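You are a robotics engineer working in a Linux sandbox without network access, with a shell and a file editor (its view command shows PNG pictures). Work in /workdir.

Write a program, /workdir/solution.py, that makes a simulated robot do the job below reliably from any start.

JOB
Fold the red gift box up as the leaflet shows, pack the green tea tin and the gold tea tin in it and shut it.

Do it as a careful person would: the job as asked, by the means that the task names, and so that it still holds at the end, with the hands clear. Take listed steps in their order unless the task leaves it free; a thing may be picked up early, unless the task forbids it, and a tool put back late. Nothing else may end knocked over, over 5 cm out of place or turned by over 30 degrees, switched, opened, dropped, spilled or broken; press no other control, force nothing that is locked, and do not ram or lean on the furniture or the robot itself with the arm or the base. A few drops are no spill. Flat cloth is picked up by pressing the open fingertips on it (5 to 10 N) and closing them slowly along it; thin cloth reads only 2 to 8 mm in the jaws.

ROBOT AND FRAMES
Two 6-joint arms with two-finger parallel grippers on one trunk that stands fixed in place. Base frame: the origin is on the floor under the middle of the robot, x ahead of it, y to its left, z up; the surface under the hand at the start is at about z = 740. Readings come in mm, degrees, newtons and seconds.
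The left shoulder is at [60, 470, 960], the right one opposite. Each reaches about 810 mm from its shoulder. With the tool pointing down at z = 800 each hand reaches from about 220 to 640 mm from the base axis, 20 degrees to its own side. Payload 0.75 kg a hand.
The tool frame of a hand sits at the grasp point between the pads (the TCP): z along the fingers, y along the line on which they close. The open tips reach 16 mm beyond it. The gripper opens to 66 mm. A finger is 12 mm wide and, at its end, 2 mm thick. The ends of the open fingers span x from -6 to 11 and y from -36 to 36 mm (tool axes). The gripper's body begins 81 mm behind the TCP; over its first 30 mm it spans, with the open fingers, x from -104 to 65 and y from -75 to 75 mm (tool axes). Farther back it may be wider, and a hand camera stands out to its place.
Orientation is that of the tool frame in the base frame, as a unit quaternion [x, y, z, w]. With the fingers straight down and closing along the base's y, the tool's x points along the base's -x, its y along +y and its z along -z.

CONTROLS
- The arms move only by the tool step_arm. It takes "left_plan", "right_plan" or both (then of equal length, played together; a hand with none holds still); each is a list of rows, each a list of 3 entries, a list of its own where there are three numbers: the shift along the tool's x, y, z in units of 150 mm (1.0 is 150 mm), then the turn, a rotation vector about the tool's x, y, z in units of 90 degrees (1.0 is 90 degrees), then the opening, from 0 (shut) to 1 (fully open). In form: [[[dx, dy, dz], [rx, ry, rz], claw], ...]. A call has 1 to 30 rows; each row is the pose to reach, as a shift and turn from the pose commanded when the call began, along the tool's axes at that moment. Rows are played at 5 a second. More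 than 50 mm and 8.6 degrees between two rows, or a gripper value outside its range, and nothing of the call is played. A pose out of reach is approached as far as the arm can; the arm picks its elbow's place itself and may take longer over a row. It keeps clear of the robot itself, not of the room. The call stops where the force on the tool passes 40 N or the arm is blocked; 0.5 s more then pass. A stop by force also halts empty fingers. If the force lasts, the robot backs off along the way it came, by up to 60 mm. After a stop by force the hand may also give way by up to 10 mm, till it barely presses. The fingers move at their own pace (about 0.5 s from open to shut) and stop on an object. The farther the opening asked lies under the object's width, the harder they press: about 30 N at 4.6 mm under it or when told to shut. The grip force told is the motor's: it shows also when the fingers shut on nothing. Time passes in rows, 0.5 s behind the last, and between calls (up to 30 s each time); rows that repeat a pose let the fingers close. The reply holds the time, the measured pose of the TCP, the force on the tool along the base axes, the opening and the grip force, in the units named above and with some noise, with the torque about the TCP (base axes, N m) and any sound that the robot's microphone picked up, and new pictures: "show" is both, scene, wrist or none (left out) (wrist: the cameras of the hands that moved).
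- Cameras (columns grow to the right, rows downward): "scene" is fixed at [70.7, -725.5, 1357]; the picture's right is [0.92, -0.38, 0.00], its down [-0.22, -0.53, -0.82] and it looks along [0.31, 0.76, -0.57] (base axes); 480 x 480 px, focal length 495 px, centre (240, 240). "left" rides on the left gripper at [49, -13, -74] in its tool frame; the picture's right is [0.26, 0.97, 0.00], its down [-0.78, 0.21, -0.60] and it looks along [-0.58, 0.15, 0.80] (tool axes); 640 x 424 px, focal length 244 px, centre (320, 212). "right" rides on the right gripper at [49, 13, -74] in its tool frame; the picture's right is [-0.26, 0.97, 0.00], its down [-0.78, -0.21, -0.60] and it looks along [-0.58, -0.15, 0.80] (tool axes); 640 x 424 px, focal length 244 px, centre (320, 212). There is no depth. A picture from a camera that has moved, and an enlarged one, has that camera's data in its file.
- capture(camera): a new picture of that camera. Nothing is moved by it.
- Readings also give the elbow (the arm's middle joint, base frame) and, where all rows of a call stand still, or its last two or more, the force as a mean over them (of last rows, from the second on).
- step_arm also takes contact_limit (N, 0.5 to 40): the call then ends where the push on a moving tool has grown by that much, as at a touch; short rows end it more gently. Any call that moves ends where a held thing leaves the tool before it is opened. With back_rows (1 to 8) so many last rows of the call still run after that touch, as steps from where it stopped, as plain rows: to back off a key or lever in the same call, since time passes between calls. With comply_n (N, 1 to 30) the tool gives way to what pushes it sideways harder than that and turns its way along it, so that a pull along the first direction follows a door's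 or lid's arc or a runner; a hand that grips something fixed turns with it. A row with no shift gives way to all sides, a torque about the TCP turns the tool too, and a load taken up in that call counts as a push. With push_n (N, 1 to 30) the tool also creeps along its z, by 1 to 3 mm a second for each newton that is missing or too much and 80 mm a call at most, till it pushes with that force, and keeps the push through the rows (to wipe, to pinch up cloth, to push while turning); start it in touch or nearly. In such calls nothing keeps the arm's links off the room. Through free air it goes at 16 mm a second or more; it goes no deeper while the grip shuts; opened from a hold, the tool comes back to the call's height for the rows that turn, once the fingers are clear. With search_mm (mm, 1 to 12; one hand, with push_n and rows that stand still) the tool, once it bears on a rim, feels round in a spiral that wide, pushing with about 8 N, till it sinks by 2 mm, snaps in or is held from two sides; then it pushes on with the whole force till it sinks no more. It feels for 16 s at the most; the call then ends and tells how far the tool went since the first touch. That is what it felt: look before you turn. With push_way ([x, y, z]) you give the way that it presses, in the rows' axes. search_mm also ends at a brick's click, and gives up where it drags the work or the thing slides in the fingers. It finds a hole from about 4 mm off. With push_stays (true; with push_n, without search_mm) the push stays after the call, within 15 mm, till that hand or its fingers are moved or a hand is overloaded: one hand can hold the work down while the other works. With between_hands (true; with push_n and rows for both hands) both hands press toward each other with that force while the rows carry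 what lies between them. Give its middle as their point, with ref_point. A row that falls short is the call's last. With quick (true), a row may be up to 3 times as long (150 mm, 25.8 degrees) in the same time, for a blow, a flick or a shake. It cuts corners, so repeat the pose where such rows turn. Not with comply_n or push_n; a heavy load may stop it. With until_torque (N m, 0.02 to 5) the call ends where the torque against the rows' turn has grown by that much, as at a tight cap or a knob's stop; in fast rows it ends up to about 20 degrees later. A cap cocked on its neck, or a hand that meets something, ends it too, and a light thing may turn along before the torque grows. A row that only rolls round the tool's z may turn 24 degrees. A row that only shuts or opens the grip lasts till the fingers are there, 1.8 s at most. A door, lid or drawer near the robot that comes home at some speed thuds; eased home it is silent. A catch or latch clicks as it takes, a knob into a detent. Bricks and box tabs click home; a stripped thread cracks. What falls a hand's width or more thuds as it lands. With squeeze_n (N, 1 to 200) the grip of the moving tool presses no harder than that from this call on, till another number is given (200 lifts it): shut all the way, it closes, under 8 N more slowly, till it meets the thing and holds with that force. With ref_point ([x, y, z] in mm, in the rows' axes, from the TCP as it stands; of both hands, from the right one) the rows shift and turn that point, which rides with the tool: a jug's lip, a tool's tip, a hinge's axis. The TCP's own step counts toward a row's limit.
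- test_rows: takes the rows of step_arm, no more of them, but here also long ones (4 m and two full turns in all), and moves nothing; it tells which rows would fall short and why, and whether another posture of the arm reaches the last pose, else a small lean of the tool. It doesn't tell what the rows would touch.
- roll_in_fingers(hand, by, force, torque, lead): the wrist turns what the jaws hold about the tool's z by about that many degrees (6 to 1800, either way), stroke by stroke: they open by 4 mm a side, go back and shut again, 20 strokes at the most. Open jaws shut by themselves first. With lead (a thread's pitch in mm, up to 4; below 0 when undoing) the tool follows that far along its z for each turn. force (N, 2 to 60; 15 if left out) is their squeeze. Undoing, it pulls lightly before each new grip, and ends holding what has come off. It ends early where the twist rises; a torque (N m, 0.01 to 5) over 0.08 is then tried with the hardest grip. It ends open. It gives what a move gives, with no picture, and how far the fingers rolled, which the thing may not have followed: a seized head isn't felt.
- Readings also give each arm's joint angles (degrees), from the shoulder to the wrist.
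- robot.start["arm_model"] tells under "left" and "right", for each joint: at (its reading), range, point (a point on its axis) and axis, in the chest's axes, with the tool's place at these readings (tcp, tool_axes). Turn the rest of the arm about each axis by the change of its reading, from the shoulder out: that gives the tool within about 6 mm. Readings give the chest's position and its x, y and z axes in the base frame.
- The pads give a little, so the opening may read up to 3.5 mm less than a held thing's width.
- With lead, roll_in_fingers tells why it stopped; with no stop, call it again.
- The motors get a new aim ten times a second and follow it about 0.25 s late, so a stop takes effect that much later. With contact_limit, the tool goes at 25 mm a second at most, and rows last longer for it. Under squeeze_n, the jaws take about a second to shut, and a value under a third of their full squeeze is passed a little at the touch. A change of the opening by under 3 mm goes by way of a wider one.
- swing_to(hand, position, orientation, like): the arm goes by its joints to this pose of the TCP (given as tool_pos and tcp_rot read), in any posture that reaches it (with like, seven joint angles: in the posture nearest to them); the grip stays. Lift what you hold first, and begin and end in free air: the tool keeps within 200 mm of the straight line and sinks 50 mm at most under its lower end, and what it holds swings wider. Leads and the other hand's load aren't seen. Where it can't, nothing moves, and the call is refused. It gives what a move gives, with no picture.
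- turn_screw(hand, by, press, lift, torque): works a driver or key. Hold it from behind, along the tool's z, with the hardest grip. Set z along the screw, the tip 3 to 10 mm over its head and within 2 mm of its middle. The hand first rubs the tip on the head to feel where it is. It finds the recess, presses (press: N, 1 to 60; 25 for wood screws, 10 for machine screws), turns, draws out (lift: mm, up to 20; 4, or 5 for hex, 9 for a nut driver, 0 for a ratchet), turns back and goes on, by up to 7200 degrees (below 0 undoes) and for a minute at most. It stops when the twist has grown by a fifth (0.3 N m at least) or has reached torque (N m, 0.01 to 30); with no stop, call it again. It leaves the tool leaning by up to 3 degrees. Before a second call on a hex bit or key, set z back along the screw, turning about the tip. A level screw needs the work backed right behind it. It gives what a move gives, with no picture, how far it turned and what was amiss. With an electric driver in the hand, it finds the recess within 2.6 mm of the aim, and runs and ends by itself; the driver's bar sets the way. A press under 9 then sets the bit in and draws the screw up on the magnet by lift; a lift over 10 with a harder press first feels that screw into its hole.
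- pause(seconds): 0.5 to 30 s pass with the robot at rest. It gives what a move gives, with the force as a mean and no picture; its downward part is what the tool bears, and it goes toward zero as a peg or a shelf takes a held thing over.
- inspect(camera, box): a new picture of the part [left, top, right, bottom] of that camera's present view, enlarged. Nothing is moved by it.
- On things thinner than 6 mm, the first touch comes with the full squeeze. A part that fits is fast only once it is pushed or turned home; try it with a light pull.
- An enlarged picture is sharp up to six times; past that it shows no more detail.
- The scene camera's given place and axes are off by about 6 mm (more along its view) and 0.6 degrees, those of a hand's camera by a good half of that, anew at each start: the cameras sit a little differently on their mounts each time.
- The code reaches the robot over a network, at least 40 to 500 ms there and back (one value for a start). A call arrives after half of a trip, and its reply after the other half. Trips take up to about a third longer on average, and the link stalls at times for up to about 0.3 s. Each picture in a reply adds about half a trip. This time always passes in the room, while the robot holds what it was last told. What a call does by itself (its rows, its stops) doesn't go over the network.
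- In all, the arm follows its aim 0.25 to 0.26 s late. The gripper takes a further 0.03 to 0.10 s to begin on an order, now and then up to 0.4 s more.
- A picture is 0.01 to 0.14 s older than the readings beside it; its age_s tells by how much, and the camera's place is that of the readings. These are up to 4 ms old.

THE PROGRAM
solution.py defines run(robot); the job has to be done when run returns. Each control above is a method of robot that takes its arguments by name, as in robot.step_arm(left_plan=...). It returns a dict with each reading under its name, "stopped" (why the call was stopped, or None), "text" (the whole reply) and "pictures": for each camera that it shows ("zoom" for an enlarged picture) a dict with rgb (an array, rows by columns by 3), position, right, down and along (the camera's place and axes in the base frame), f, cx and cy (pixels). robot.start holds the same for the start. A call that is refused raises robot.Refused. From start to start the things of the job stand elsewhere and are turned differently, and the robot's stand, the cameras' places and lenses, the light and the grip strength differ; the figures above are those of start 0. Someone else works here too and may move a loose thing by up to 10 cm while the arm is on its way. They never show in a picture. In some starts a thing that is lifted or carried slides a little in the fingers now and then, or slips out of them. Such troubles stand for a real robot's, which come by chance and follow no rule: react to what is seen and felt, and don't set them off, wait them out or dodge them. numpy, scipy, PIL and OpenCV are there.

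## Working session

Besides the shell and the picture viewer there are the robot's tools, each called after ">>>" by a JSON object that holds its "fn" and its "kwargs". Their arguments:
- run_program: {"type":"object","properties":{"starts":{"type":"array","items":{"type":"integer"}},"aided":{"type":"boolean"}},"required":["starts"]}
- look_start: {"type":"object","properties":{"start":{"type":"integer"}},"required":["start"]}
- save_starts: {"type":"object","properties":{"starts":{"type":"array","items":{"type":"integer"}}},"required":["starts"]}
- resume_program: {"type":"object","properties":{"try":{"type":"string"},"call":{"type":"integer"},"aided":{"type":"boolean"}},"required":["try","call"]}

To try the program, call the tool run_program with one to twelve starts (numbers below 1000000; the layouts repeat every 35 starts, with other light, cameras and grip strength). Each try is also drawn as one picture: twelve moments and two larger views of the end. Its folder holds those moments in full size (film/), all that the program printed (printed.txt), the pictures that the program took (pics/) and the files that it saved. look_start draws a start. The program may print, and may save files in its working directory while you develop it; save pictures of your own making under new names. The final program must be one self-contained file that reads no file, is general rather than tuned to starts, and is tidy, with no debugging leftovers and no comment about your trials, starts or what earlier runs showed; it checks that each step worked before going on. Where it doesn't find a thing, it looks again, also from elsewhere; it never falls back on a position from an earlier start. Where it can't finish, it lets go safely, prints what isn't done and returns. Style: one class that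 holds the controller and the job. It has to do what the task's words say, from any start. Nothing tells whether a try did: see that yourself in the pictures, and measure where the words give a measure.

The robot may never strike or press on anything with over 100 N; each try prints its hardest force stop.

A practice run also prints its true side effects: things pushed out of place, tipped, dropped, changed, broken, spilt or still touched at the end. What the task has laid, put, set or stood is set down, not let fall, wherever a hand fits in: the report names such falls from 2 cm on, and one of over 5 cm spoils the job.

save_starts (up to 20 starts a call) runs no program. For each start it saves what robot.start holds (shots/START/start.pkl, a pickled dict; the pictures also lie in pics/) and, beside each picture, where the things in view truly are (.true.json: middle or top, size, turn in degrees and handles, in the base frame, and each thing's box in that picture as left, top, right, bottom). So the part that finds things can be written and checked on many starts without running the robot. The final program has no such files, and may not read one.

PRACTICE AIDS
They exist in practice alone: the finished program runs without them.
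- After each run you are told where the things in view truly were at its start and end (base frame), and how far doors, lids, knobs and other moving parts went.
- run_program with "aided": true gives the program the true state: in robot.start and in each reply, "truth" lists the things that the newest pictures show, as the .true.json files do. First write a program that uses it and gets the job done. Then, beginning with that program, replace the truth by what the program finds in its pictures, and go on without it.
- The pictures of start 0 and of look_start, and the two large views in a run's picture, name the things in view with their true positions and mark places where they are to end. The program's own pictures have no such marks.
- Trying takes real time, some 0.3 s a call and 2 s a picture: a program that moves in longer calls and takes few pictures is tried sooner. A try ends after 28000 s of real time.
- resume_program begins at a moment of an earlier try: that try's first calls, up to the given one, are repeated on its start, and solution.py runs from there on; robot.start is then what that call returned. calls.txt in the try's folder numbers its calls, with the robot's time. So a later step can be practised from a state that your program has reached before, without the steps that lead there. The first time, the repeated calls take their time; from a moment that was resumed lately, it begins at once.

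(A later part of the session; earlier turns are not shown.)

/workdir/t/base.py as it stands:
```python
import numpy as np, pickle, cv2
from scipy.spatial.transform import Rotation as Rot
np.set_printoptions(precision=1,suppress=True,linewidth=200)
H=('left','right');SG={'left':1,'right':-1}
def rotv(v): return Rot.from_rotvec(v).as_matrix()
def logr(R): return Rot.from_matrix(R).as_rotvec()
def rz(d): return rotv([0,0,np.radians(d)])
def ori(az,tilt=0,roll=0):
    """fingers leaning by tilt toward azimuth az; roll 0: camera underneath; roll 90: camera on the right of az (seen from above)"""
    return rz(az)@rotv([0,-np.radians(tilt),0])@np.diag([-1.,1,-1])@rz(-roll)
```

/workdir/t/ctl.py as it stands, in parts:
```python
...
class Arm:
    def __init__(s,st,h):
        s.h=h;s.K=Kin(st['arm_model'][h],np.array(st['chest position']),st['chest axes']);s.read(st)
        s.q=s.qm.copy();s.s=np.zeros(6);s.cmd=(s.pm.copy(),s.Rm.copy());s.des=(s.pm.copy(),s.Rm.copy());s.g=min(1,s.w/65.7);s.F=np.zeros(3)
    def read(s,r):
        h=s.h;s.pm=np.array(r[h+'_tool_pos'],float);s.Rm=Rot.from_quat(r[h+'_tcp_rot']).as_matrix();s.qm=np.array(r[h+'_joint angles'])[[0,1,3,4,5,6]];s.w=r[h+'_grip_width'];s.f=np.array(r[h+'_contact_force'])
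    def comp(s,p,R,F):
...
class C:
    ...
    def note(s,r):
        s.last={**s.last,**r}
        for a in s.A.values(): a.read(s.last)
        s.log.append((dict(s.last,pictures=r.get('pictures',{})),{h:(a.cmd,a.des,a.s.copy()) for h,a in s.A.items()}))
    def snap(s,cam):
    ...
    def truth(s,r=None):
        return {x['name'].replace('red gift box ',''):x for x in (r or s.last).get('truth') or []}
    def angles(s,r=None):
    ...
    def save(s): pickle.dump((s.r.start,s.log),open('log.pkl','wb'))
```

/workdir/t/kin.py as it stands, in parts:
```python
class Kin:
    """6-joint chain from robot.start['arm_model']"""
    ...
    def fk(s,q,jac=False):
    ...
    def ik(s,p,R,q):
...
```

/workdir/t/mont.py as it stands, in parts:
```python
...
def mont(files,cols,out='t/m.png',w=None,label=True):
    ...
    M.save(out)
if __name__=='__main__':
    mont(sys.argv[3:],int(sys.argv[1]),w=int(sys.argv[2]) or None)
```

View /workdir/t/m.png

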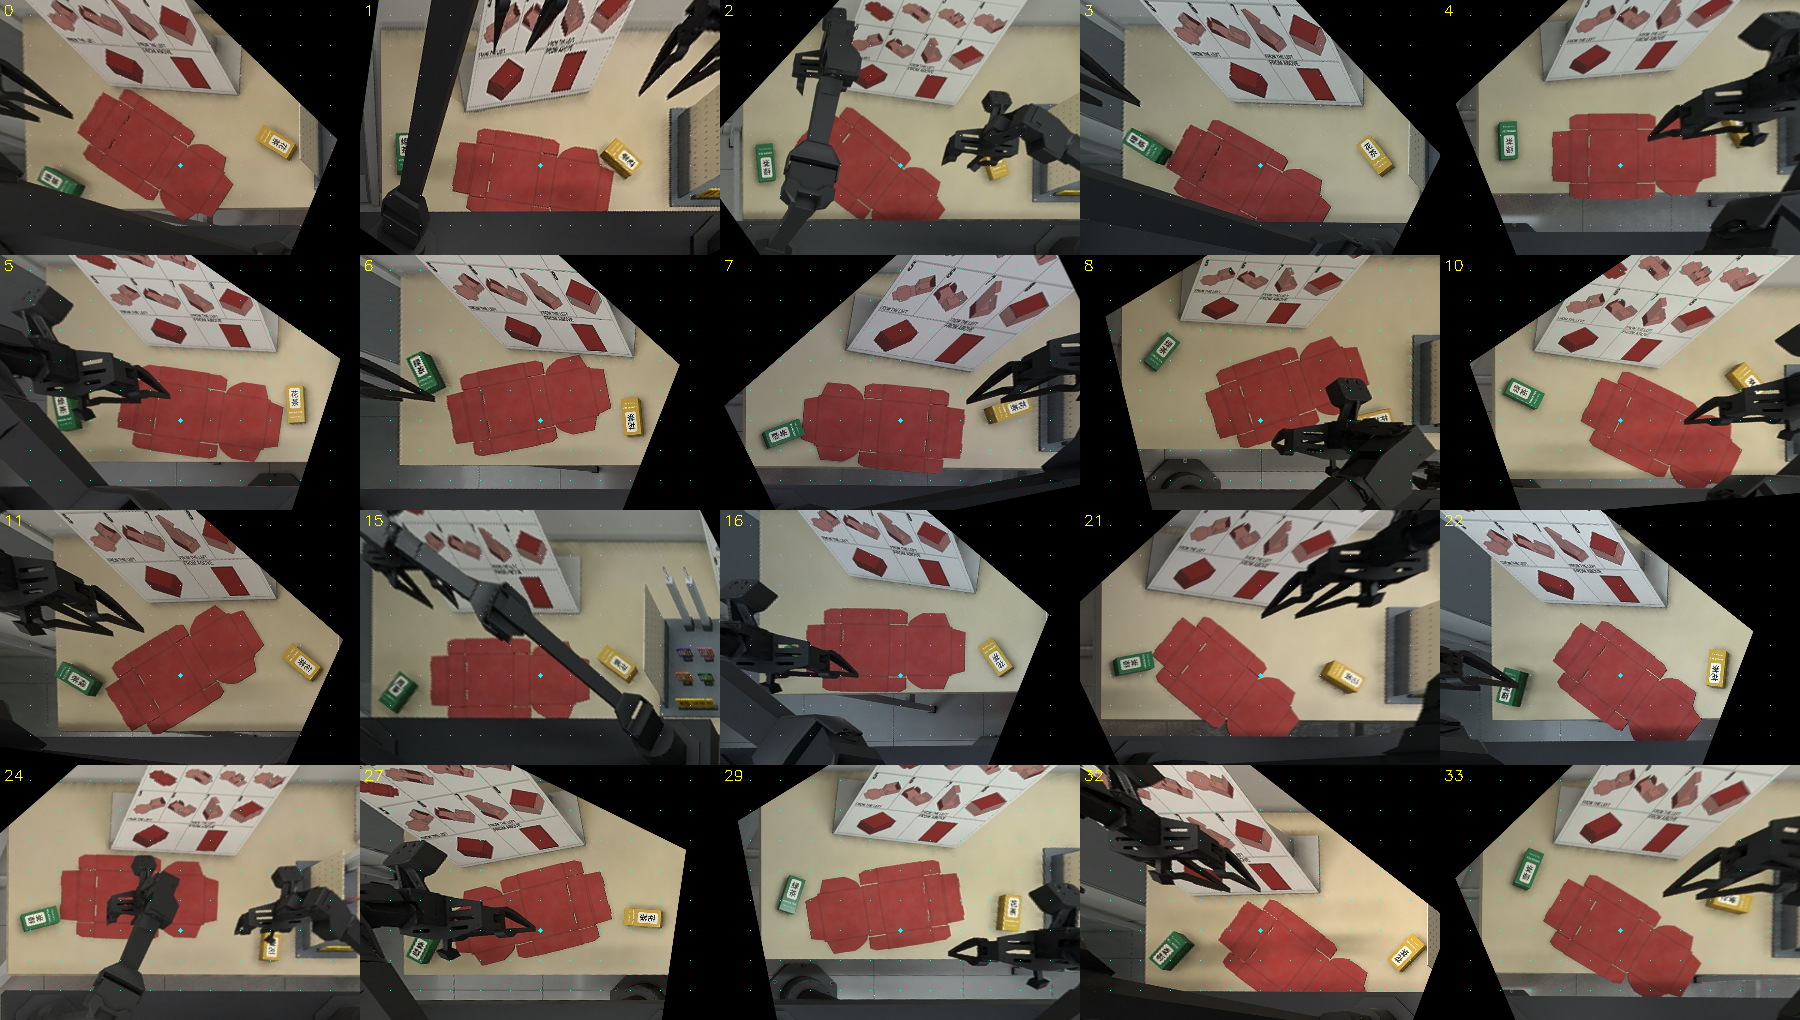

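```bash
cd /workdir; ls runs/007_start4/pics | grep png | tr '\n' ' '; cat > t/v.py <<'E'
# v.py RUN COLS WIDTH idx:cam ...   (all = every picture)
import sys,pickle,glob,cv2;sys.path.insert(0,'t');from mont import mont
st,L=pickle.load(open(glob.glob(f'runs/{sys.argv[1]}*/log.pkl')[0],'rb'))
ims=[]
for i,(r,_) in enumerate(L):
    for c,p in r['pictures'].items():
        if f'{i+1}{c[0]}' in sys.argv[4:] or 'all' in sys.argv[4:] or c[0] in sys.argv[4:]:
            im=p['rgb'].copy();cv2.putText(im,f'{i+1}{c[0]}',(3,22),0,.8,(0,255,255),2);ims.append(im)
mont(ims,int(sys.argv[2]),w=int(sys.argv[3]) or None)
E
python3 t/v.py 007_start4 2 0 2l 6l 3r 10r
```

```text
000_left.png 000_right.png 000_scene.png 001_left.png 001_right.png 002_left.png 002_right.png 003_left.png 003_right.png 005_left.png 005_right.png 006_left.png 006_right.png 008_left.png 008_right.png 009_left.png 009_right.png 010_left.png 010_right.png 012_left.png 012_right.png 013_left.png 013_right.png 014_left.png 014_right.png 016_left.png 016_right.png 017_left.png 017_right.png 
```

View /workdir/t/m.png

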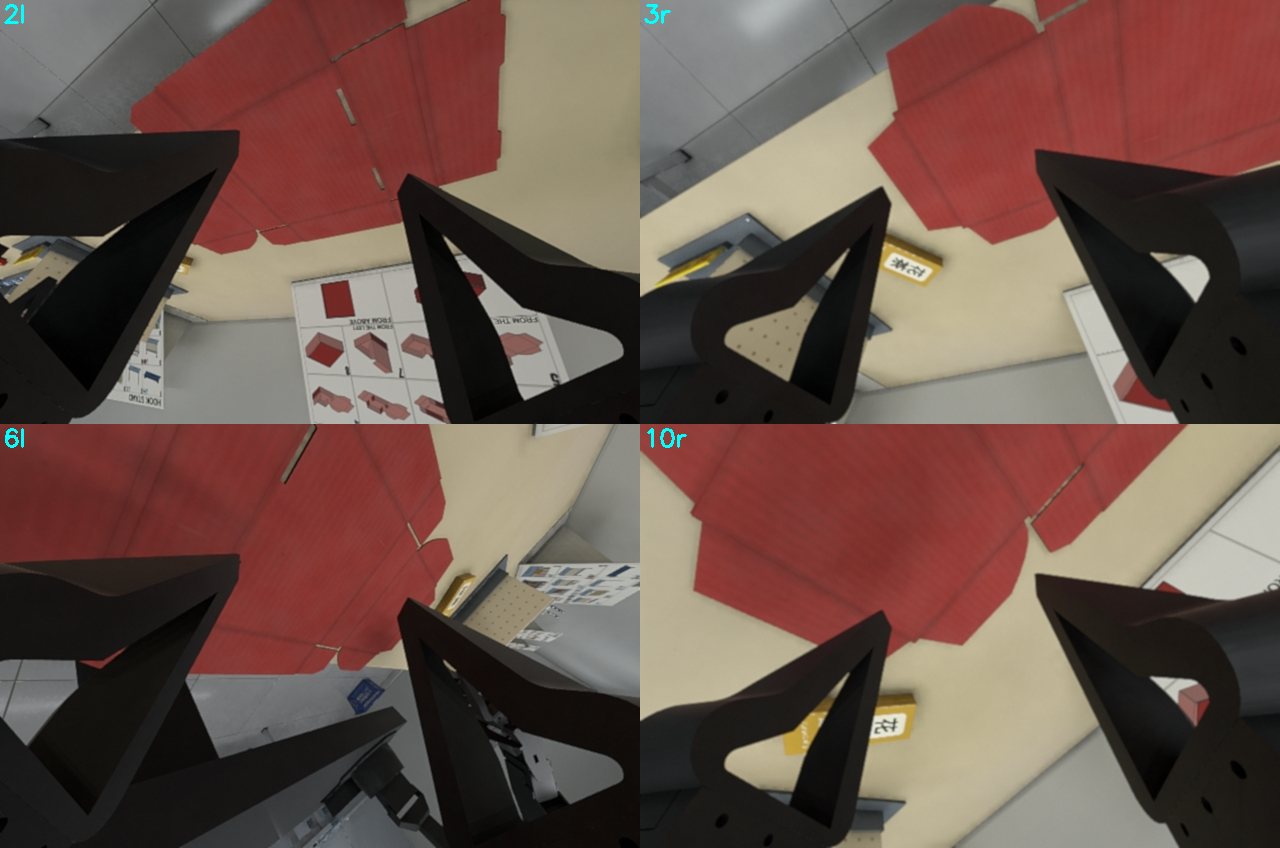

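```bash
cd /workdir; cat > t/vis.py <<'E'
TH=2.8
def mir(P): return [(-x,y) for x,y in P[::-1]]
def miry(P): return [(x,-y) for x,y in P[::-1]]
def sym(P): return P+mir(P)
EAR=[(89.5,78.2),(138.3,78.2),(138.3,119),(127,137.5),(89.5,137.5)]
SIDE=[(86.5,-78.2),(139.7,-78.2),(139.7,78.2),(86.5,78.2)]
WING=[(82.2,140),(95,147),(110,164),(126.5,190),(126.5,265),(82.2,281)]
# name: parent, point on hinge, axis, outline
PANELS={'floor':(None,None,None,sym([(86.5,-81.6),(86.5,81.6)])),
 'side+':('floor',(86.5,0),(0,-1),SIDE),'side-':('floor',(-86.5,0),(0,1),mir(SIDE)),
 'fear+':('side+',(0,-78.2),(-1,0),miry(EAR)),'fear-':('side-',(0,-78.2),(-1,0),mir(miry(EAR))),
 'bear+':('side+',(0,78.2),(1,0),EAR),'bear-':('side-',(0,78.2),(1,0),mir(EAR)),
 'front':('floor',(0,-81.6),(-1,0),sym([(87,-134.7),(87,-81.6)])),
 'top':('front',(0,-134.7),(-1,0),sym([(83,-141.4),(83,-134.7)])),
 'inner':('top',(0,-141.4),(-1,0),sym([(31,-193.5),(33,-196.5),(63,-196.5),(65,-193.5),(83,-193.5),(83,-141.4)])),
 'back':('floor',(0,81.6),(1,0),sym([(86.5,81.6),(86.5,134.7)])),
 'lid':('back',(0,134.7),(1,0),sym([(82.2,134.7),(82.2,287.7)])),
 'wing+':('lid',(82.2,0),(0,-1),WING),'wing-':('lid',(-82.2,0),(0,1),mir(WING)),
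 'flap':('lid',(0,287.7),(1,0),sym([(77,287.7),(66,332.5)]))}
HINGES=list(PANELS)[1:]
def frames(pose,ang):
    """panel name -> (R,t) taking flat coordinates (z=0 mid card) to the base frame"""
    T={'floor':(rz(pose[2]),np.array([pose[0],pose[1],740+TH/2]))}
    for n in HINGES:
        par,pt,ax,_=PANELS[n];R,t=T[par];Q=rotv(np.radians(ang.get(n,0))*np.array([*ax,0.]));pt=np.array([*pt,0.])
        T[n]=(R@Q,t+R@(pt-Q@pt))
    return T
def cam_of(p): return np.array([p['right'],p['down'],p['along']],float).T,np.array(p['position'],float),p['f'],np.array([p['cx'],p['cy']])
def proj(cam,X):
    Y=(X-cam[1])@cam[0];return cam[3]+cam[2]*Y[...,:2]/np.maximum(Y[...,2:],1)-.5,Y[...,2]
def redness(rgb):
    I=cv2.GaussianBlur(rgb.astype('f4'),(0,0),.7);s=I.max(2)
    return (I[...,0]-np.maximum(I[...,1],I[...,2]))/(s+12),s
def samp(im,uv): return cv2.remap(im,uv[...,0].astype('f4'),uv[...,1].astype('f4'),cv2.INTER_LINEAR,borderMode=cv2.BORDER_CONSTANT,borderValue=np.nan)
def edge_samples(step=5):
    S=[]
    for k,(n,(_,_,_,P)) in enumerate(PANELS.items()):
        P=np.array(P,float)
        for a,b in zip(P,np.roll(P,-1,0)):
            L=np.linalg.norm(b-a);m=max(1,int(L/step))
            if L>3.5: S+=[(k,*(a+(b-a)*(i+.5)/m),z,*((b-a)/L),0) for i in range(m) for z in(-TH/2,TH/2)]
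    return np.array(S)
ES=edge_samples()
def world(T,S):
    R=np.array([T[n][0] for n in PANELS])[S[:,0].astype(int)];t=np.array([T[n][1] for n in PANELS])[S[:,0].astype(int)]
    return np.einsum('nij,nj->ni',R,S[:,1:4])+t,np.einsum('nij,nj->ni',R,S[:,4:7])
def clipz(cam,X,zn=8):
    z=(X-cam[1])@cam[0][:,2]-zn;o=[]
    for i in range(len(X)):
        j=(i+1)%len(X)
        if z[i]>0:o.append(X[i])
        if z[i]*z[j]<0:o.append(X[i]+(X[j]-X[i])*z[i]/(z[i]-z[j]))
    return np.array(o)
def silhouette(cam,T,shape,k=2):
    M=np.zeros((shape[0]*k,shape[1]*k),'u1')
    for n,(_,_,_,P) in PANELS.items():
        for z in(-TH/2,0,TH/2):
            X=clipz(cam,np.c_[P,np.full(len(P),z)]@T[n][0].T+T[n][1])
            if len(X)>2: cv2.fillPoly(M,[np.round(((proj(cam,X)[0]+.5)*k-.5)*8).astype('i4')],1,shift=3)
    return M
def match(cam,T,red,val,rng):
    """silhouette samples with the picture's edge found along their normals"""
    X,D=world(T,ES);uv,z=proj(cam,X);d=proj(cam,X+D)[0]-uv;ln=np.linalg.norm(d,axis=1);nr=np.c_[d[:,1],-d[:,0]]/(ln[:,None]+1e-9)
    h,w=red.shape;ok=(z>20)&(uv[:,0]>3)&(uv[:,0]<w-4)&(uv[:,1]>3)&(uv[:,1]<h-4)
    M=silhouette(cam,T,red.shape)
    def m(o):
        p=np.clip(np.round((uv+nr*o+.5)*2-.5).astype(int),0,[2*w-1,2*h-1]);return M[p[:,1],p[:,0]].astype(int)
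    a=m(1)+m(2.5)+m(4);b=m(-1)+m(-2.5)+m(-4);ok&=((a==0)&(m(-1)>0))|((b==0)&(m(1)>0));nr[a>0]*=-1
    i=np.nonzero(ok)[0]
    if not len(i): return i,np.zeros((0,2)),np.zeros((0,2)),np.zeros(0)
    o=np.arange(-rng-3,rng+3.01,.5);P=uv[i,None]+nr[i,None]*o[None,:,None];r=samp(red,P);v=samp(val,P)
    inn,out=r[:,:-10],r[:,10:];good=(inn>.36)&(out<.25)&(v[:,10:]>.55*v[:,:-10])&(r[:,4:-6]>=(inn+out)*.45)&(r[:,5:-5]<(inn+out)*.45+1e-6)|False
    oc=o[5:-5];sc=np.where(good,np.abs(oc),1e9);j=sc.argmin(1);f=sc.min(1)<1e8;n=np.arange(len(i))
    lv=(inn+out)[n,j]*.45;a,b=r[n,j+4],r[n,j+5];off=oc[j]-.5+.5*(a-lv)/(a-b+1e-9)
    return i[f],(uv[i]+nr[i]*off[:,None])[f],nr[i][f],ln[i][f]
E
cat > t/cal.py <<'E'
import sys,glob
for f in ['base','kin','vis']: exec(open(f't/{f}.py').read())
from scipy.optimize import least_squares
NAME={'right side':'side+','left side':'side-','right front ear':'fear+','left front ear':'fear-','right back ear':'bear+','left back ear':'bear-','front wall':'front','wall top':'top','inner wall':'inner','back wall':'back','lid':'lid','right lid wing':'wing+','left lid wing':'wing-','lid flap':'flap'}
PIV={'back':(0,81.6),'front':(0,-81.6),'inner':(0,-141.4),'top':(0,-134.7),'lid':(0,134.7),'flap':(0,287.7),'wing+':(82.2,211.3),'wing-':(-82.2,211.3),'side+':(86.5,0),'side-':(-86.5,0),'fear+':(113.8,-78.2),'fear-':(-113.8,-78.2),'bear+':(113.8,78.2),'bear-':(-113.8,78.2)}
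def true_state(truth):
    T={x['name'].replace('red gift box ',''):x for x in truth};b=T['red gift box'];ang={NAME[k]:v['now'] for k,v in T.items() if k in NAME}
    def res(x):
        F=frames(x,ang);return np.concatenate([x[:2]-b['centre'][:2],[x[2]-b['yaw']]]+[(F[PANELS[NAME[k]][0]][0]@[*PIV[NAME[k]],0]+F[PANELS[NAME[k]][0]][1]-v['pivot'])[:2] for k,v in T.items() if k in NAME and all(a in ang for a in chain(NAME[k]))])
    return least_squares(res,[*b['centre'][:2],b['yaw']],loss='soft_l1').x,ang
def chain(n):
    n=PANELS[n][0];return [] if n=='floor' else [n]+chain(n)
def fitcam(p,T):
    c0=cam_of(p);U,_,V=np.linalg.svd(c0[0]);c0=(U@V,)+c0[1:];red,val=redness(p['rgb']);x=np.zeros(6)
    cam=lambda x:(rotv(np.radians(x[3:]))@c0[0],c0[1]+x[:3],c0[2],c0[3])
    for rng in(40,30,20,12,6,4,3):
        i,e,nr,ln=match(cam(x),T,red,val,rng);X=world(T,ES[i])[0]
        s=least_squares(lambda x:np.r_[((proj(cam(x),X)[0]-e)*nr).sum(1),x[:3]/10*rng/3,x[3:]/4*rng/3],x,loss='soft_l1',f_scale=rng/6);x=s.x
    return cam(x),x,(i,e,nr),s.fun[:-6]
if __name__=='__main__':
  ims=[];out=[]
  for run in sys.argv[1:]:
    st,L=pickle.load(open(glob.glob(f'runs/{run}*/log.pkl')[0],'rb'));pose,_=true_state(st['truth']);T=frames(pose,{})
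    for k,r in enumerate([st]+[l[0] for l in L]):
        for h,p in r['pictures'].items():
            cam,x,m,res=fitcam(p,T)
            out.append((run,h,{a:b for a,b in r.items() if a!='pictures'},p,cam,m,pose))
            if h=='left':print(run,k,h,x,len(res),np.sqrt(np.mean(res**2)).round(2))
            if h!='scene' and len(res)>25:
                u,v=np.meshgrid(np.arange(-210,345,1/3),np.arange(-150,150,1/3));X=np.stack([v,u,0*u],-1)@T['floor'][0].T+T['floor'][1]
                uv,z=proj(cam,X);red,val=redness(p['rgb']);r_=samp(red,uv);v_=samp(val,uv);w=np.nan_to_num((v_>75)*(z>20)*(100/np.linalg.norm(X-cam[1],axis=-1))**2*((cam[1][2]-740)/np.linalg.norm(X-cam[1],axis=-1))**3*np.isfinite(r_))
                ims.append((np.nan_to_num(r_)*w,w))
  A=sum(a for a,w in ims);W=sum(w for a,w in ims);A=(A+A[::-1])/(W+W[::-1]+1e-9);np.save('t/avg.npy',A);pickle.dump(out,open('t/cal.pkl','wb'))
  im=cv2.cvtColor(np.clip(A*400,0,255).astype('u1'),cv2.COLOR_GRAY2BGR)
  for n,(_,_,_,P) in PANELS.items(): cv2.polylines(im,[np.round(np.array([((y+210)*3,(x+150)*3) for x,y in P])).astype('i4')],True,(0,0,255))
  cv2.imwrite('t/m.png',im[440:])
E
python3 t/cal.py 007_start4 007_start5
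```

```text
007_start4 0 left [ 6.9 -3.9  6.5 -1.6  1.6  2.2] 188 0.6
007_start4 1 left [-2.  -3.1 -2.5 -2.2  0.1  2.3] 276 0.64
007_start4 2 left [ 0.6 -3.4  0.3 -2.   0.8  3. ] 228 0.65
007_start4 3 left [ 0.6 -3.9 -0.9 -1.   0.2  2.4] 147 0.75
007_start4 4 left [-4.9 -4.7 -1.7 -2.5  0.4  2.7] 218 0.37
007_start4 5 left [-5.6  2.  -0.7 -2.2  0.6  3.6] 192 0.54
007_start4 6 left [-3.3  4.9 -0.8 -1.6  0.8  3.8] 181 0.34
007_start4 7 left [-4.  -2.3 -2.1 -2.5  1.1  2.6] 180 0.27
007_start4 8 left [ 2.  -1.6  0.2 -2.3  0.8  2.6] 118 0.48
007_start4 9 left [ 8.1 -1.7  4.5 -1.7  1.8  3.3] 103 0.75
007_start4 10 left [10.2  3.5  2.6 -1.6  1.3  3.3] 92 0.7
007_start4 11 left [ 3.7  3.4  1.  -1.2  2.5  3.1] 135 0.54
007_start4 12 left [ 6.4 -4.8  2.5 -0.7  1.9  3.3] 127 0.49
007_start4 13 left [ 2.  -3.2 -1.2 -2.1  0.8  2.1] 140 0.56
007_start5 0 left [-0.8 -2.7 13.2 -2.4  3.2  4.1] 248 0.5
007_start5 1 left [-2.8  0.8  8.3 -3.1  2.3  4.3] 368 0.6
007_start5 2 left [-3.6 -0.7  9.1 -2.7  2.8  5.7] 304 0.64
007_start5 3 left [ 1.5 -3.1 13.6 -2.6  3.3  5. ] 163 0.56
007_start5 4 left [-2.4  3.6  4.8 -3.7  2.2  5. ] 273 0.67
007_start5 5 left [ 0.9  9.9  4.2 -3.9  2.2  5.9] 230 0.67
007_start5 6 left [ 2.2 12.9  4.5 -3.6  2.1  6.1] 212 0.58
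007_start5 7 left [-3.6  5.9  2.8 -3.6  2.6  5.8] 210 0.57
007_start5 8 left [-3.7  3.   6.9 -3.4  2.5  5.2] 95 0.37
007_start5 9 left [ 4.8 -3.2 13.5 -2.7  4.2  6.2] 120 0.84
007_start5 10 left [ 5.7  1.  12.7 -2.7  3.3  5.6] 116 0.83
007_start5 11 left [ 0.5 -2.7  6.3 -2.2  3.9  5.8] 122 0.44
007_start5 12 left [-0.9 -5.4 12.6 -2.3  3.4  5.5] 105 0.38
007_start5 13 left [-3.1 -2.3  8.  -2.6  2.4  4.1] 178 0.63
```

View /workdir/t/m.png

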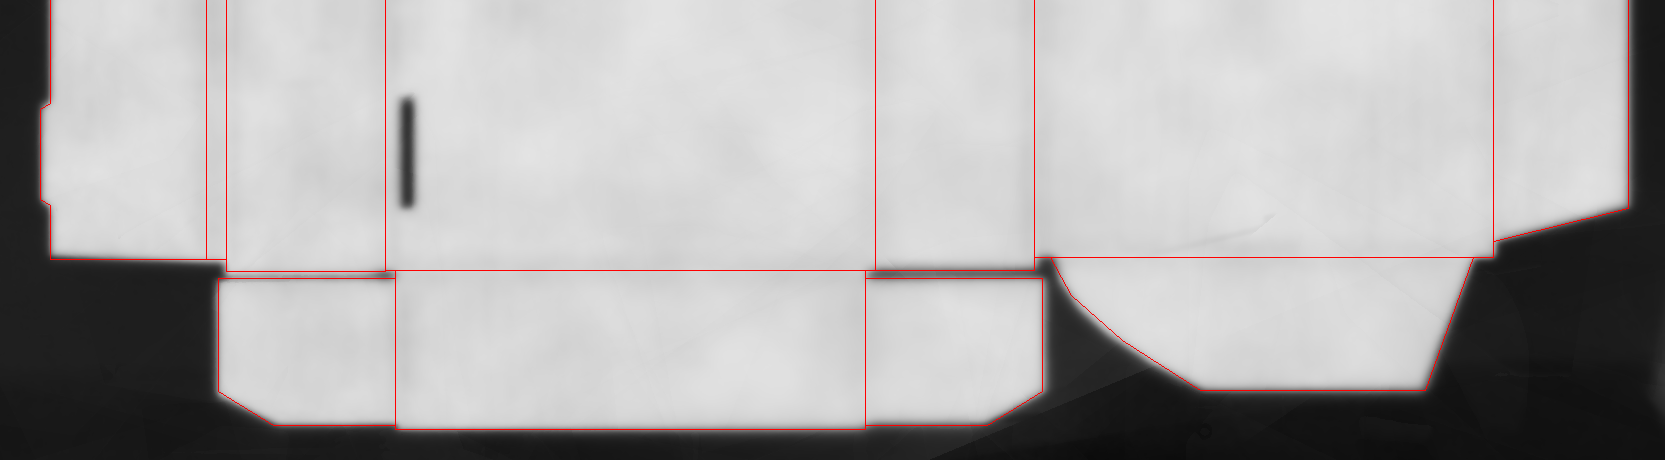

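```bash
cd /workdir; cat > t/cal2.py <<'E'
import sys,glob
exec(open('t/cal.py').read().split("if __name__")[0])
np.set_printoptions(precision=1)
D=pickle.load(open('t/cal.pkl','rb'))
# per-edge residual in mm
import collections
acc=collections.defaultdict(list)
for run,h,r,p,cam,(i,e,nr),pose in D:
    if h=='scene': continue
    T=frames(pose,{});X,Dd=world(T,ES[i]);N=np.cross(Dd,[0,0,1.]);uv=proj(cam,X)[0];dn=((proj(cam,X+N)[0]-uv)*nr).sum(1)
    for k,a,d in zip(i,((e-uv)*nr).sum(1),dn):
        if abs(d)>.7: acc[list(PANELS)[int(ES[k,0])].strip('+-'),round(abs(ES[k,4]),2),round(abs(ES[k,5]),2),ES[k,3]>0].append(a/abs(d))
print({k:(len(v),round(float(np.median(v)),1)) for k,v in acc.items() if len(v)>15}.__repr__().replace('np.float64','').replace('np.',''))
for run in sorted({d[0] for d in D}):
  st=pickle.load(open(glob.glob(f'runs/{run}*/log.pkl')[0],'rb'))[0]
  for h in H:
    K=Kin(st['arm_model'][h],np.array(st['chest position']),st['chest axes']);S=[]
    for rn,hh,r,p,cam,(i,e,nr),pose in D:
        if rn!=run or hh!=h or len(i)<30: continue
        pm=np.array(r[h+'_tool_pos']);Rm=Rot.from_quat(r[h+'_tcp_rot']).as_matrix();c0=cam_of(p)
        q=K.ik(pm,Rm,np.array(r[h+'_joint angles'])[[0,1,3,4,5,6]]);J,pt=K.fk(q,True)[2:]
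        ax=J[3:].T*180/np.pi;g=np.array([0,0,-1.]);tau=np.array([sum(m*ax[j]@np.cross(c-pt[j],g) for m,c,k in[(.8,(pt[1]+pt[2])/2,1),(.75,(pt[2]+pt[4])/2,2),(.8,pm-110*Rm[:,2]-15*Rm[:,0],5)] if k>=j) for j in range(6)])/100
        S.append((q,Rm.T@c0[0],Rm.T@(c0[1]-pm),c0,world(frames(pose,{}),ES[i])[0],e,nr,cam,tau))
    Rc=Rot.from_matrix([s[1] for s in S]).mean().as_matrix();tc=np.mean([s[2] for s in S],0)
    def cam(x,s):
        p,R=K.fk(s[0]+x[:6]+x[18:24]*s[8]);B=rotv(np.radians(x[15:18]));o=K.pt[1];p=o+B@(p-o)+x[12:15];R=B@R
        return R@rotv(np.radians(x[9:12]))@Rc,p+R@(tc+x[6:9]),s[3][2],s[3][3]
    for name,sig in [('joint+mount',[4]*6+[3]*3+[.5]*3+[1e-3]*12),('+sag',[4]*6+[3]*3+[.5]*3+[1e-3]*6+[2]*6),('+base',[4]*6+[3]*3+[.5]*3+[20]*3+[3]*3+[1e-3]*6),('all',[4]*6+[10]*3+[3]*3+[20]*3+[3]*3+[2]*6)]:
        sig=np.array(sig,float)
        f=lambda x:np.concatenate([((proj(cam(x*sig,s),s[4])[0]-s[5])*s[6]).sum(1) for s in S]+[x*3])
        so=least_squares(f,np.zeros(24),loss='soft_l1',max_nfev=25);x=so.x*sig
        tip=Rc.T@(np.array([0,0,16])-tc);E=[cam(x,s)[0]@tip+cam(x,s)[1]-s[7][0]@tip-s[7][1] for s in S]
        print(run,h,name,'rms %.2f'%np.sqrt(np.mean(so.fun[:-24]**2)),'tip',np.std(E,0),'q',x[:6],'m',x[6:12],'b',x[12:18] if sig[12]>1 else '','s',x[18:].round(2).tolist() if sig[18]>1 else '')
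E
python3 t/cal2.py
```

```text
{('side', (0.0), (1.0), False_): (286, 0.1), ('side', (0.0), (1.0), True_): (724, 0.0), ('fear', (1.0), (0.0), True_): (188, 0.4), ('fear', (0.0), (1.0), False_): (82, -0.1), ('fear', (0.0), (1.0), True_): (144, -0.1), ('bear', (0.0), (1.0), False_): (101, -0.2), ('bear', (0.0), (1.0), True_): (172, -0.5), ('bear', (0.52), (0.85), False_): (56, 0.2), ('bear', (0.52), (0.85), True_): (85, -0.0), ('bear', (1.0), (0.0), False_): (183, 0.4), ('bear', (1.0), (0.0), True_): (119, 0.6), ('top', (0.0), (1.0), True_): (22, 1.1), ('inner', (1.0), (0.0), True_): (417, -0.4), ('inner', (0.55), (0.83), True_): (57, 0.3), ('inner', (0.0), (1.0), False_): (157, -0.5), ('inner', (0.0), (1.0), True_): (238, -0.1), ('back', (1.0), (0.0), True_): (16, 1.1), ('lid', (0.0), (1.0), False_): (28, 0.4), ('lid', (0.0), (1.0), True_): (35, 0.2), ('wing', (0.88), (0.48), False_): (26, 0.1), ('wing', (0.88), (0.48), True_): (49, 0.1), ('wing', (0.66), (0.75), False_): (51, 1.3), ('wing', (0.66), (0.75), True_): (103, 1.6), ('wing', (0.54), (0.84), False_): (49, 0.6), ('wing', (0.54), (0.84), True_): (106, 1.0), ('wing', (0.0), (1.0), False_): (136, 0.1), ('wing', (0.0), (1.0), True_): (221, 0.2), ('wing', (0.94), (0.34), True_): (165, -0.2), ('wing', (0.94), (0.34), False_): (45, 0.3), ('flap', (0.24), (0.97), False_): (73, -0.5), ('flap', (0.24), (0.97), True_): (170, -0.3), ('fear', (1.0), (0.0), False_): (135, 0.6), ('front', (1.0), (0.0), True_): (20, 1.1), ('inner', (1.0), (0.0), False_): (169, -0.0), ('inner', (0.55), (0.83), False_): (28, -0.2), ('lid', (1.0), (0.0), True_): (24, 0.6), ('flap', (1.0), (0.0), True_): (216, -0.0), ('flap', (1.0), (0.0), False_): (40, 0.7), ('back', (0.0), (1.0), True_): (26, -0.0), ('fear', (0.52), (0.85), False_): (33, 0.4), ('fear',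 (0.52), (0.85), True_): (54, 0.3), ('back', (0.0), (1.0), False_): (24, -0.1)}
007_start4 left joint+mount rms 0.87 tip [1.5 1.8 1.8] q [-0.7 -0.7  0.9  2.3 -1.3  1.1] m [-3.9 -0.   1.5 -0.4 -0.2 -0. ] b  s 
007_start4 left +sag rms 0.86 tip [1.5 1.8 1.7] q [-0.7 -0.6  0.9  2.3 -1.2  1.1] m [-3.8 -0.2  1.2 -0.4 -0.1 -0. ] b  s [-0.0, -0.0, -0.01, 0.04, -0.18, 1.01]
007_start4 left +base rms 0.79 tip [1.5 1.6 1.7] q [-0.7 -0.5  0.6  2.3 -1.3  0.9] m [-3.1 -0.6  3.  -0.4 -0.4  0. ] b [-3.8 -2.4  3.7  0.3  0.1  0.4] s 
007_start4 left all rms 0.79 tip [1.5 1.5 1.7] q [-0.7  0.1  0.3  2.3 -1.2  0.6] m [-3.1 -0.8  2.8 -0.5 -0.4 -0.2] b [-4.4 -2.2  4.2  0.2  0.   0.4] s [0.0, -0.03, 0.06, 0.01, -0.06, 0.26]
007_start4 right joint+mount rms 0.89 tip [1.7 1.  1.3] q [-0.1  0.4 -0.6 -0.1  0.8 -3.6] m [ 4.7  1.9 -3.3  0.4  0.  -0. ] b  s 
007_start4 right +sag rms 0.85 tip [1.6 0.9 1.4] q [-0.1  0.1 -0.6 -0.1  0.7 -3.6] m [ 4.6  1.6 -2.9  0.3 -0.  -0. ] b  s [0.0, 0.03, 0.04, -0.08, 0.37, -0.83]
007_start4 right +base rms 0.80 tip [1.3 0.9 1.1] q [-0.  -0.3 -0.  -0.2  0.8 -3.6] m [ 4.2  1.9 -4.7  0.4  0.2 -0. ] b [ 3.3  0.8 -2.2  0.2  0.4 -0. ] s 
007_start4 right all rms 0.76 tip [1.2 0.8 1.1] q [ 0.  -2.8  0.5 -0.1  1.  -2.7] m [ 4.7  0.4 -7.7  0.3  0.2 -0.9] b [ 6.6  3.6 -7.8 -0.6  1.1  0. ] s [-0.0, 0.11, 0.03, -0.7, -0.31, 0.05]
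007_start5 left joint+mount rms 0.91 tip [1.4 1.7 1.5] q [-1.2 -0.5  0.4  4.3 -0.6  2.2] m [ 2.7  2.4 -4.6 -0.4 -0.1 -0. ] b  s 
007_start5 left +sag rms 0.82 tip [1.3 1.6 1.5] q [-1.2 -1.1  0.4  4.2 -0.5  2.1] m [ 2.7  1.7 -4.  -0.5 -0.1 -0. ] b  s [-0.0, 0.06, 0.02, 0.99, 0.01, -1.75]
007_start5 left +base rms 0.76 tip [1.2 1.4 1.3] q [-1.  -0.3 -0.6  4.1 -0.4  1.9] m [ 2.9  1.5 -3.3 -0.5 -0.2 -0. ] b [-5.1  1.3  2.8  0.3  0.6  0.5] s 
007_start5 left all rms 0.74 tip [1.1 1.5 1.2] q [-1.1  1.2 -0.7  4.  -0.5  1.1] m [ 2.4  0.5 -2.  -0.6 -0.1 -0.7] b [-6.6  1.8  5.3 -0.5  0.1  0.5] s [0.0, -0.07, -0.01, 0.72, 0.05, -0.25]
007_start5 right joint+mount rms 7.96 tip [16.6 13.6  8.7] q [ 1.7  1.4 -1.3 -7.3  1.8 -3.1] m [ 0.5  3.5 -4.1 -0.1  0.2 -0. ] b  s 
007_start5 right +sag rms 7.28 tip [16.1 13.7  8.8] q [ 1.7  2.7 -1.7 -7.1  1.8 -3.1] m [ 1.6  2.3 -7.  -0.1  0.3 -0. ] b  s [-0.0, -0.12, 0.01, -2.59, -0.92, -7.38]
007_start5 right +base rms 7.65 tip [16.1 13.9  8.9] q [ 1.4  0.5  0.7 -7.   1.2 -2.6] m [ 2.3  3.  -1.6  0.   0.1 -0. ] b [ 8.   6.7  5.4 -0.3 -0.4  0.6] s 
007_start5 right all rms 7.24 tip [15.6 13.7  9. ] q [ 1.5  3.1 -1.1 -6.8  1.  -1.7] m [ 3.   2.1 -2.4  0.  -0.  -0.9] b [ 6.3  3.   7.3  0.3 -1.2  0.7] s [0.0, -0.12, 0.33, -0.03, 0.12, -6.16]
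```

```bash
cd /workdir
cat > t/a.py <<'E'
for f in ['base','kin','vis']: exec(open(f't/{f}.py').read())
import sys;sys.path.insert(0,'t');from mont import mont
ims=[]
for s in range(8):
    r=pickle.load(open(f'shots/{s}/start.pkl','rb'))
    for h in H[:1]:
        p=r['pictures'][h];c0=cam_of(p);pm=np.array(r[h+'_tool_pos']);Rm=Rot.from_quat(r[h+'_tcp_rot']).as_matrix()
        print(s,Rm.T@(c0[1]-pm),(Rm.T@c0[0][:,2]*100),p['f'],p['rgb'].shape,r['pictures']['scene']['f'])
        im=cv2.resize(np.clip(255*(p['rgb'][100:240,180:460]/255.)**.55,0,255).astype('u1'),None,fx=2,fy=2,interpolation=cv2.INTER_CUBIC)
        for y in(-33,33,-35,35):
          for x in(-6,6):
            u=(proj(c0,pm+Rm@[x,y,16])[0]-[180,100]+.5)*2-.5;cv2.circle(im,(int(round(u[0])),int(round(u[1]))),1,(0,255,255),-1)
        ims.append(im)
mont(ims[:6],3)
E
python3 t/a.py
```

```text
0 [ 48.4 -13.9 -73.9] [-57.6  15.2  80.3] 244.4 (424, 640, 3) 494.8
1 [ 48.4 -11.9 -73.8] [-57.6  15.4  80.3] 244.4 (424, 640, 3) 391.1
2 [ 48.  -13.7 -74.1] [-57.6  15.4  80.2] 244.4 (424, 640, 3) 633.3
3 [ 47.5 -13.6 -73. ] [-57.8  15.4  80.1] 244.4 (424, 640, 3) 525.0
4 [ 47.8 -14.2 -73.7] [-57.8  15.4  80.1] 244.4 (424, 640, 3) 489.7
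5 [ 47.9 -13.3 -73.7] [-57.5  15.3  80.4] 244.4 (424, 640, 3) 530.2
6 [ 49.3 -12.5 -74. ] [-57.5  15.2  80.4] 244.4 (424, 640, 3) 521.6
7 [ 50.7 -13.7 -72.9] [-57.6  15.4  80.3] 244.4 (424, 640, 3) 659.4
```

View /workdir/t/m.png

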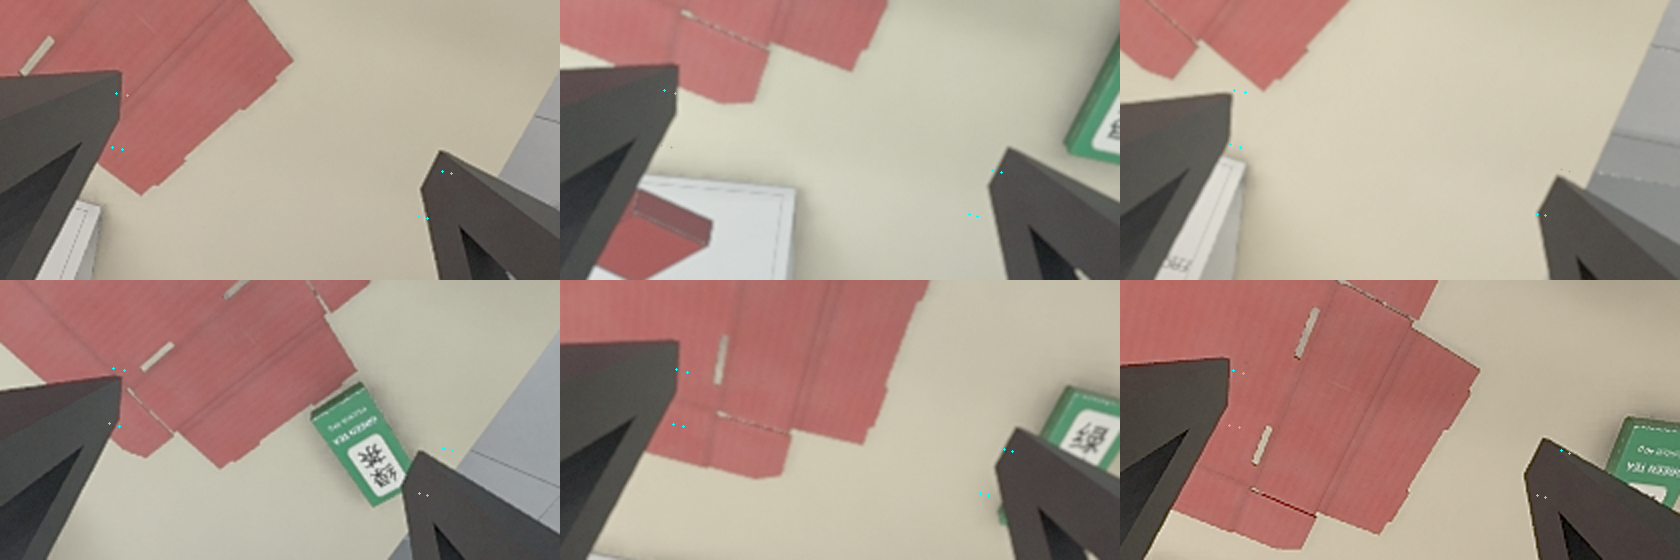

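```bash
cd /workdir; cat > t/a.py <<'E'
for f in ['base','kin','vis']: exec(open(f't/{f}.py').read())
import sys;sys.path.insert(0,'t');from mont import mont
np.set_printoptions(precision=2)
Rc=[];tc=[]
for s in range(35):
    r=pickle.load(open(f'shots/{s}/start.pkl','rb'))
    for h in H:
        c0=cam_of(r['pictures'][h]);pm=np.array(r[h+'_tool_pos']);Rm=Rot.from_quat(r[h+'_tcp_rot']).as_matrix()
        R=Rm.T@c0[0];t=Rm.T@(c0[1]-pm)
        if h=='right': R=np.diag([1,-1,1])@R@np.diag([-1,1,1]);t=t*[1,-1,1]
        Rc.append(R);tc.append(t)
print(np.mean(Rc,0).round(4).tolist(),np.std(Rc,0).max(),np.mean(tc,0),np.std(tc,0))
cam=(Rot.from_matrix(Rc).mean().as_matrix(),np.mean(tc,0),244.4,np.array([320,212.]))
out={h:[] for h in H};ims=[]
for s in range(35):
    r=pickle.load(open(f'shots/{s}/start.pkl','rb'))
    for h in H:
        im=r['pictures'][h]['rgb'];im=im[:,::-1] if h=='right' else im
        v=cv2.resize(im.max(2),None,fx=4,fy=4,interpolation=cv2.INTER_CUBIC)
        m=(v<68).astype('u1');m[:380]=0;m[1100:]=0;m[:,:560]=0;m[:,2000:]=0
        cs=sorted(cv2.findContours(m,cv2.RETR_EXTERNAL,cv2.CHAIN_APPROX_NONE)[0],key=cv2.contourArea)[-2:]
        cs.sort(key=lambda c:c[:,0,0].mean());o=[]
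        for k,c in enumerate(cs):
            P=(cv2.approxPolyDP(c,4,True)[:,0]+.5)/4-.5
            i=np.argmax(P@([1,-1] if k==0 else [-.2,-1]));n=len(P);d=1 if k else -1
            o.append(P[[(i-d)%n,i,(i+d)%n,(i+2*d)%n]])
        if len(o)==2: out[h].append(np.array(o))
for h in H:
    o=np.array(out[h]);d=o-o[:,:,1:2];L=np.linalg.norm(d[:,:,2],axis=-1)
    ok=(abs(L-np.median(L,0))<3).all(1);o=o[ok];print(h,ok.sum())
    m=o.mean(0);print(m[:,1:3].reshape(-1,2),o.std(0)[:,1])
    for k in range(2):
        for j in(1,2):
            ray=cam[0]@[*((m[k,j]+.5-cam[3])/cam[2]),1];print(cam[1]+ray*(16-cam[1][2])/ray[2],end=' ')
        a=o[:,k,0]-o[:,k,1];b=o[:,k,3]-o[:,k,2]
        print('dirs',np.median(np.degrees(np.arctan2(a[:,1],a[:,0]))%360),np.median(np.degrees(np.arctan2(b[:,1],b[:,0]))),np.median(np.linalg.norm(a,axis=1)),np.median(np.linalg.norm(b,axis=1)))
E
python3 t/a.py
```

```text
[[0.2562, -0.7758, -0.5766], [0.9666, 0.2054, 0.153], [-0.0003, -0.5965, 0.8026]] 0.001234527161522976 [ 48.61 -13.   -73.79] [0.68 0.66 0.34]
left 19
[[238.47 138.59]
 [237.45 162.03]
 [399.05 178.73]
 [389.61 197.56]] [[7.87 6.56]
 [6.6  5.3 ]]
[  9.24 -33.94  16.  ] [ -0.54 -33.71  16.  ] dirs 180.0 118.20464887345325 30.75 117.0942462292661
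[ 9.01 31.78 16.  ] [-0.64 31.94 16.  ] dirs 24.655898744081615 79.53466157139935 12.4949989995998 72.02647082843917
right 21
[[238.29 141.38]
 [237.18 164.7 ]
 [399.62 182.03]
 [390.38 200.76]] [[6.68 5.31]
 [5.89 4.48]]
[  8.13 -33.94  16.  ] [ -1.75 -33.74  16.  ] dirs 183.17983011986425 117.83808119713471 9.031195934094221 115.39497389401325
[ 7.64 32.72 16.  ] [-2.11 32.98 16.  ] dirs 19.44003482817619 78.99645914825051 6.128825336065631 73.59390260069104
```

```bash
cd /workdir; cat > t/a.py <<'E'
for f in ['base','kin','vis']: exec(open(f't/{f}.py').read())
np.set_printoptions(precision=1)
R=np.array([[0.2562, -0.7758, -0.5766], [0.9666, 0.2054, 0.153], [-0.0003, -0.5965, 0.8026]]);t=np.array([48.6,-13,-73.8])
def ray(u): return R@[(u[0]+.5-320)/244.4,(u[1]+.5-212)/244.4,1]
def ony(u,y): r=ray(u);return t+r*(y-t[1])/r[1]
d=lambda a:np.array([np.cos(np.radians(a)),np.sin(np.radians(a))])
for L in(0,40,110,250): print('A low',ony(np.array([237.3,163.4])+L*d(118),-33.5),'B low',ony(np.array([390,199.2])+L*d(79.3),32.7))
for L in(0,30,100,200):
    for nm,u in(('A up',np.array([238.4,140])+L*d(179)),('B up',np.array([399.3,180.4])+L*d(28))):
        r=ray(u)
        for k in(0,.1,.2):
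            s=(8.5+k*(16-t[2])-t[0])/(r[0]+k*r[2]);print(nm,k,t+s*r,end=' ')
    print()
E
python3 t/a.py
```

```text
A low [ -0.6 -33.5  15. ] B low [-1.7 32.7 16.5]
A low [ -2.6 -33.5  -7.3] B low [-6.2 32.7 -4.2]
A low [ -4.8 -33.5 -32. ] B low [-11.9  32.7 -30. ]
A low [ -7.1 -33.5 -57.9] B low [-18.7  32.7 -60.7]
A up 0 [  8.5 -34.   16.4] A up 0.1 [  8.5 -34.   16.5] A up 0.2 [  8.4 -34.1  16.6] B up 0 [ 8.5 32.  15.6] B up 0.1 [ 8.6 31.9 15.4] B up 0.2 [ 8.7 31.8 15.2] 
A up 0 [  8.5 -42.7   9.9] A up 0.1 [  9.3 -42.1   8.3] A up 0.2 [ 10.6 -41.1   5.5] B up 0 [ 8.5 41.5  8.5] B up 0.1 [ 9.4 40.2  6.6] B up 0.2 [11.  38.1  3.3] 
A up 0 [  8.5 -58.8  -2.2] A up 0.1 [ 10.7 -56.2  -6.2] A up 0.2 [ 14.2 -52.3 -12.3] B up 0 [ 8.5 60.9 -5.8] B up 0.1 [ 11.1  56.1 -10.3] B up 0.2 [ 15.1  48.8 -17. ] 
A up 0 [  8.5 -75.2 -14.5] A up 0.1 [ 12.1 -69.6 -19.8] A up 0.2 [ 17.2 -61.7 -27.3] B up 0 [  8.5  83.4 -22.5] B up 0.1 [ 12.9  72.8 -28.1] B up 0.2 [ 18.8  58.6 -35.7] 
```

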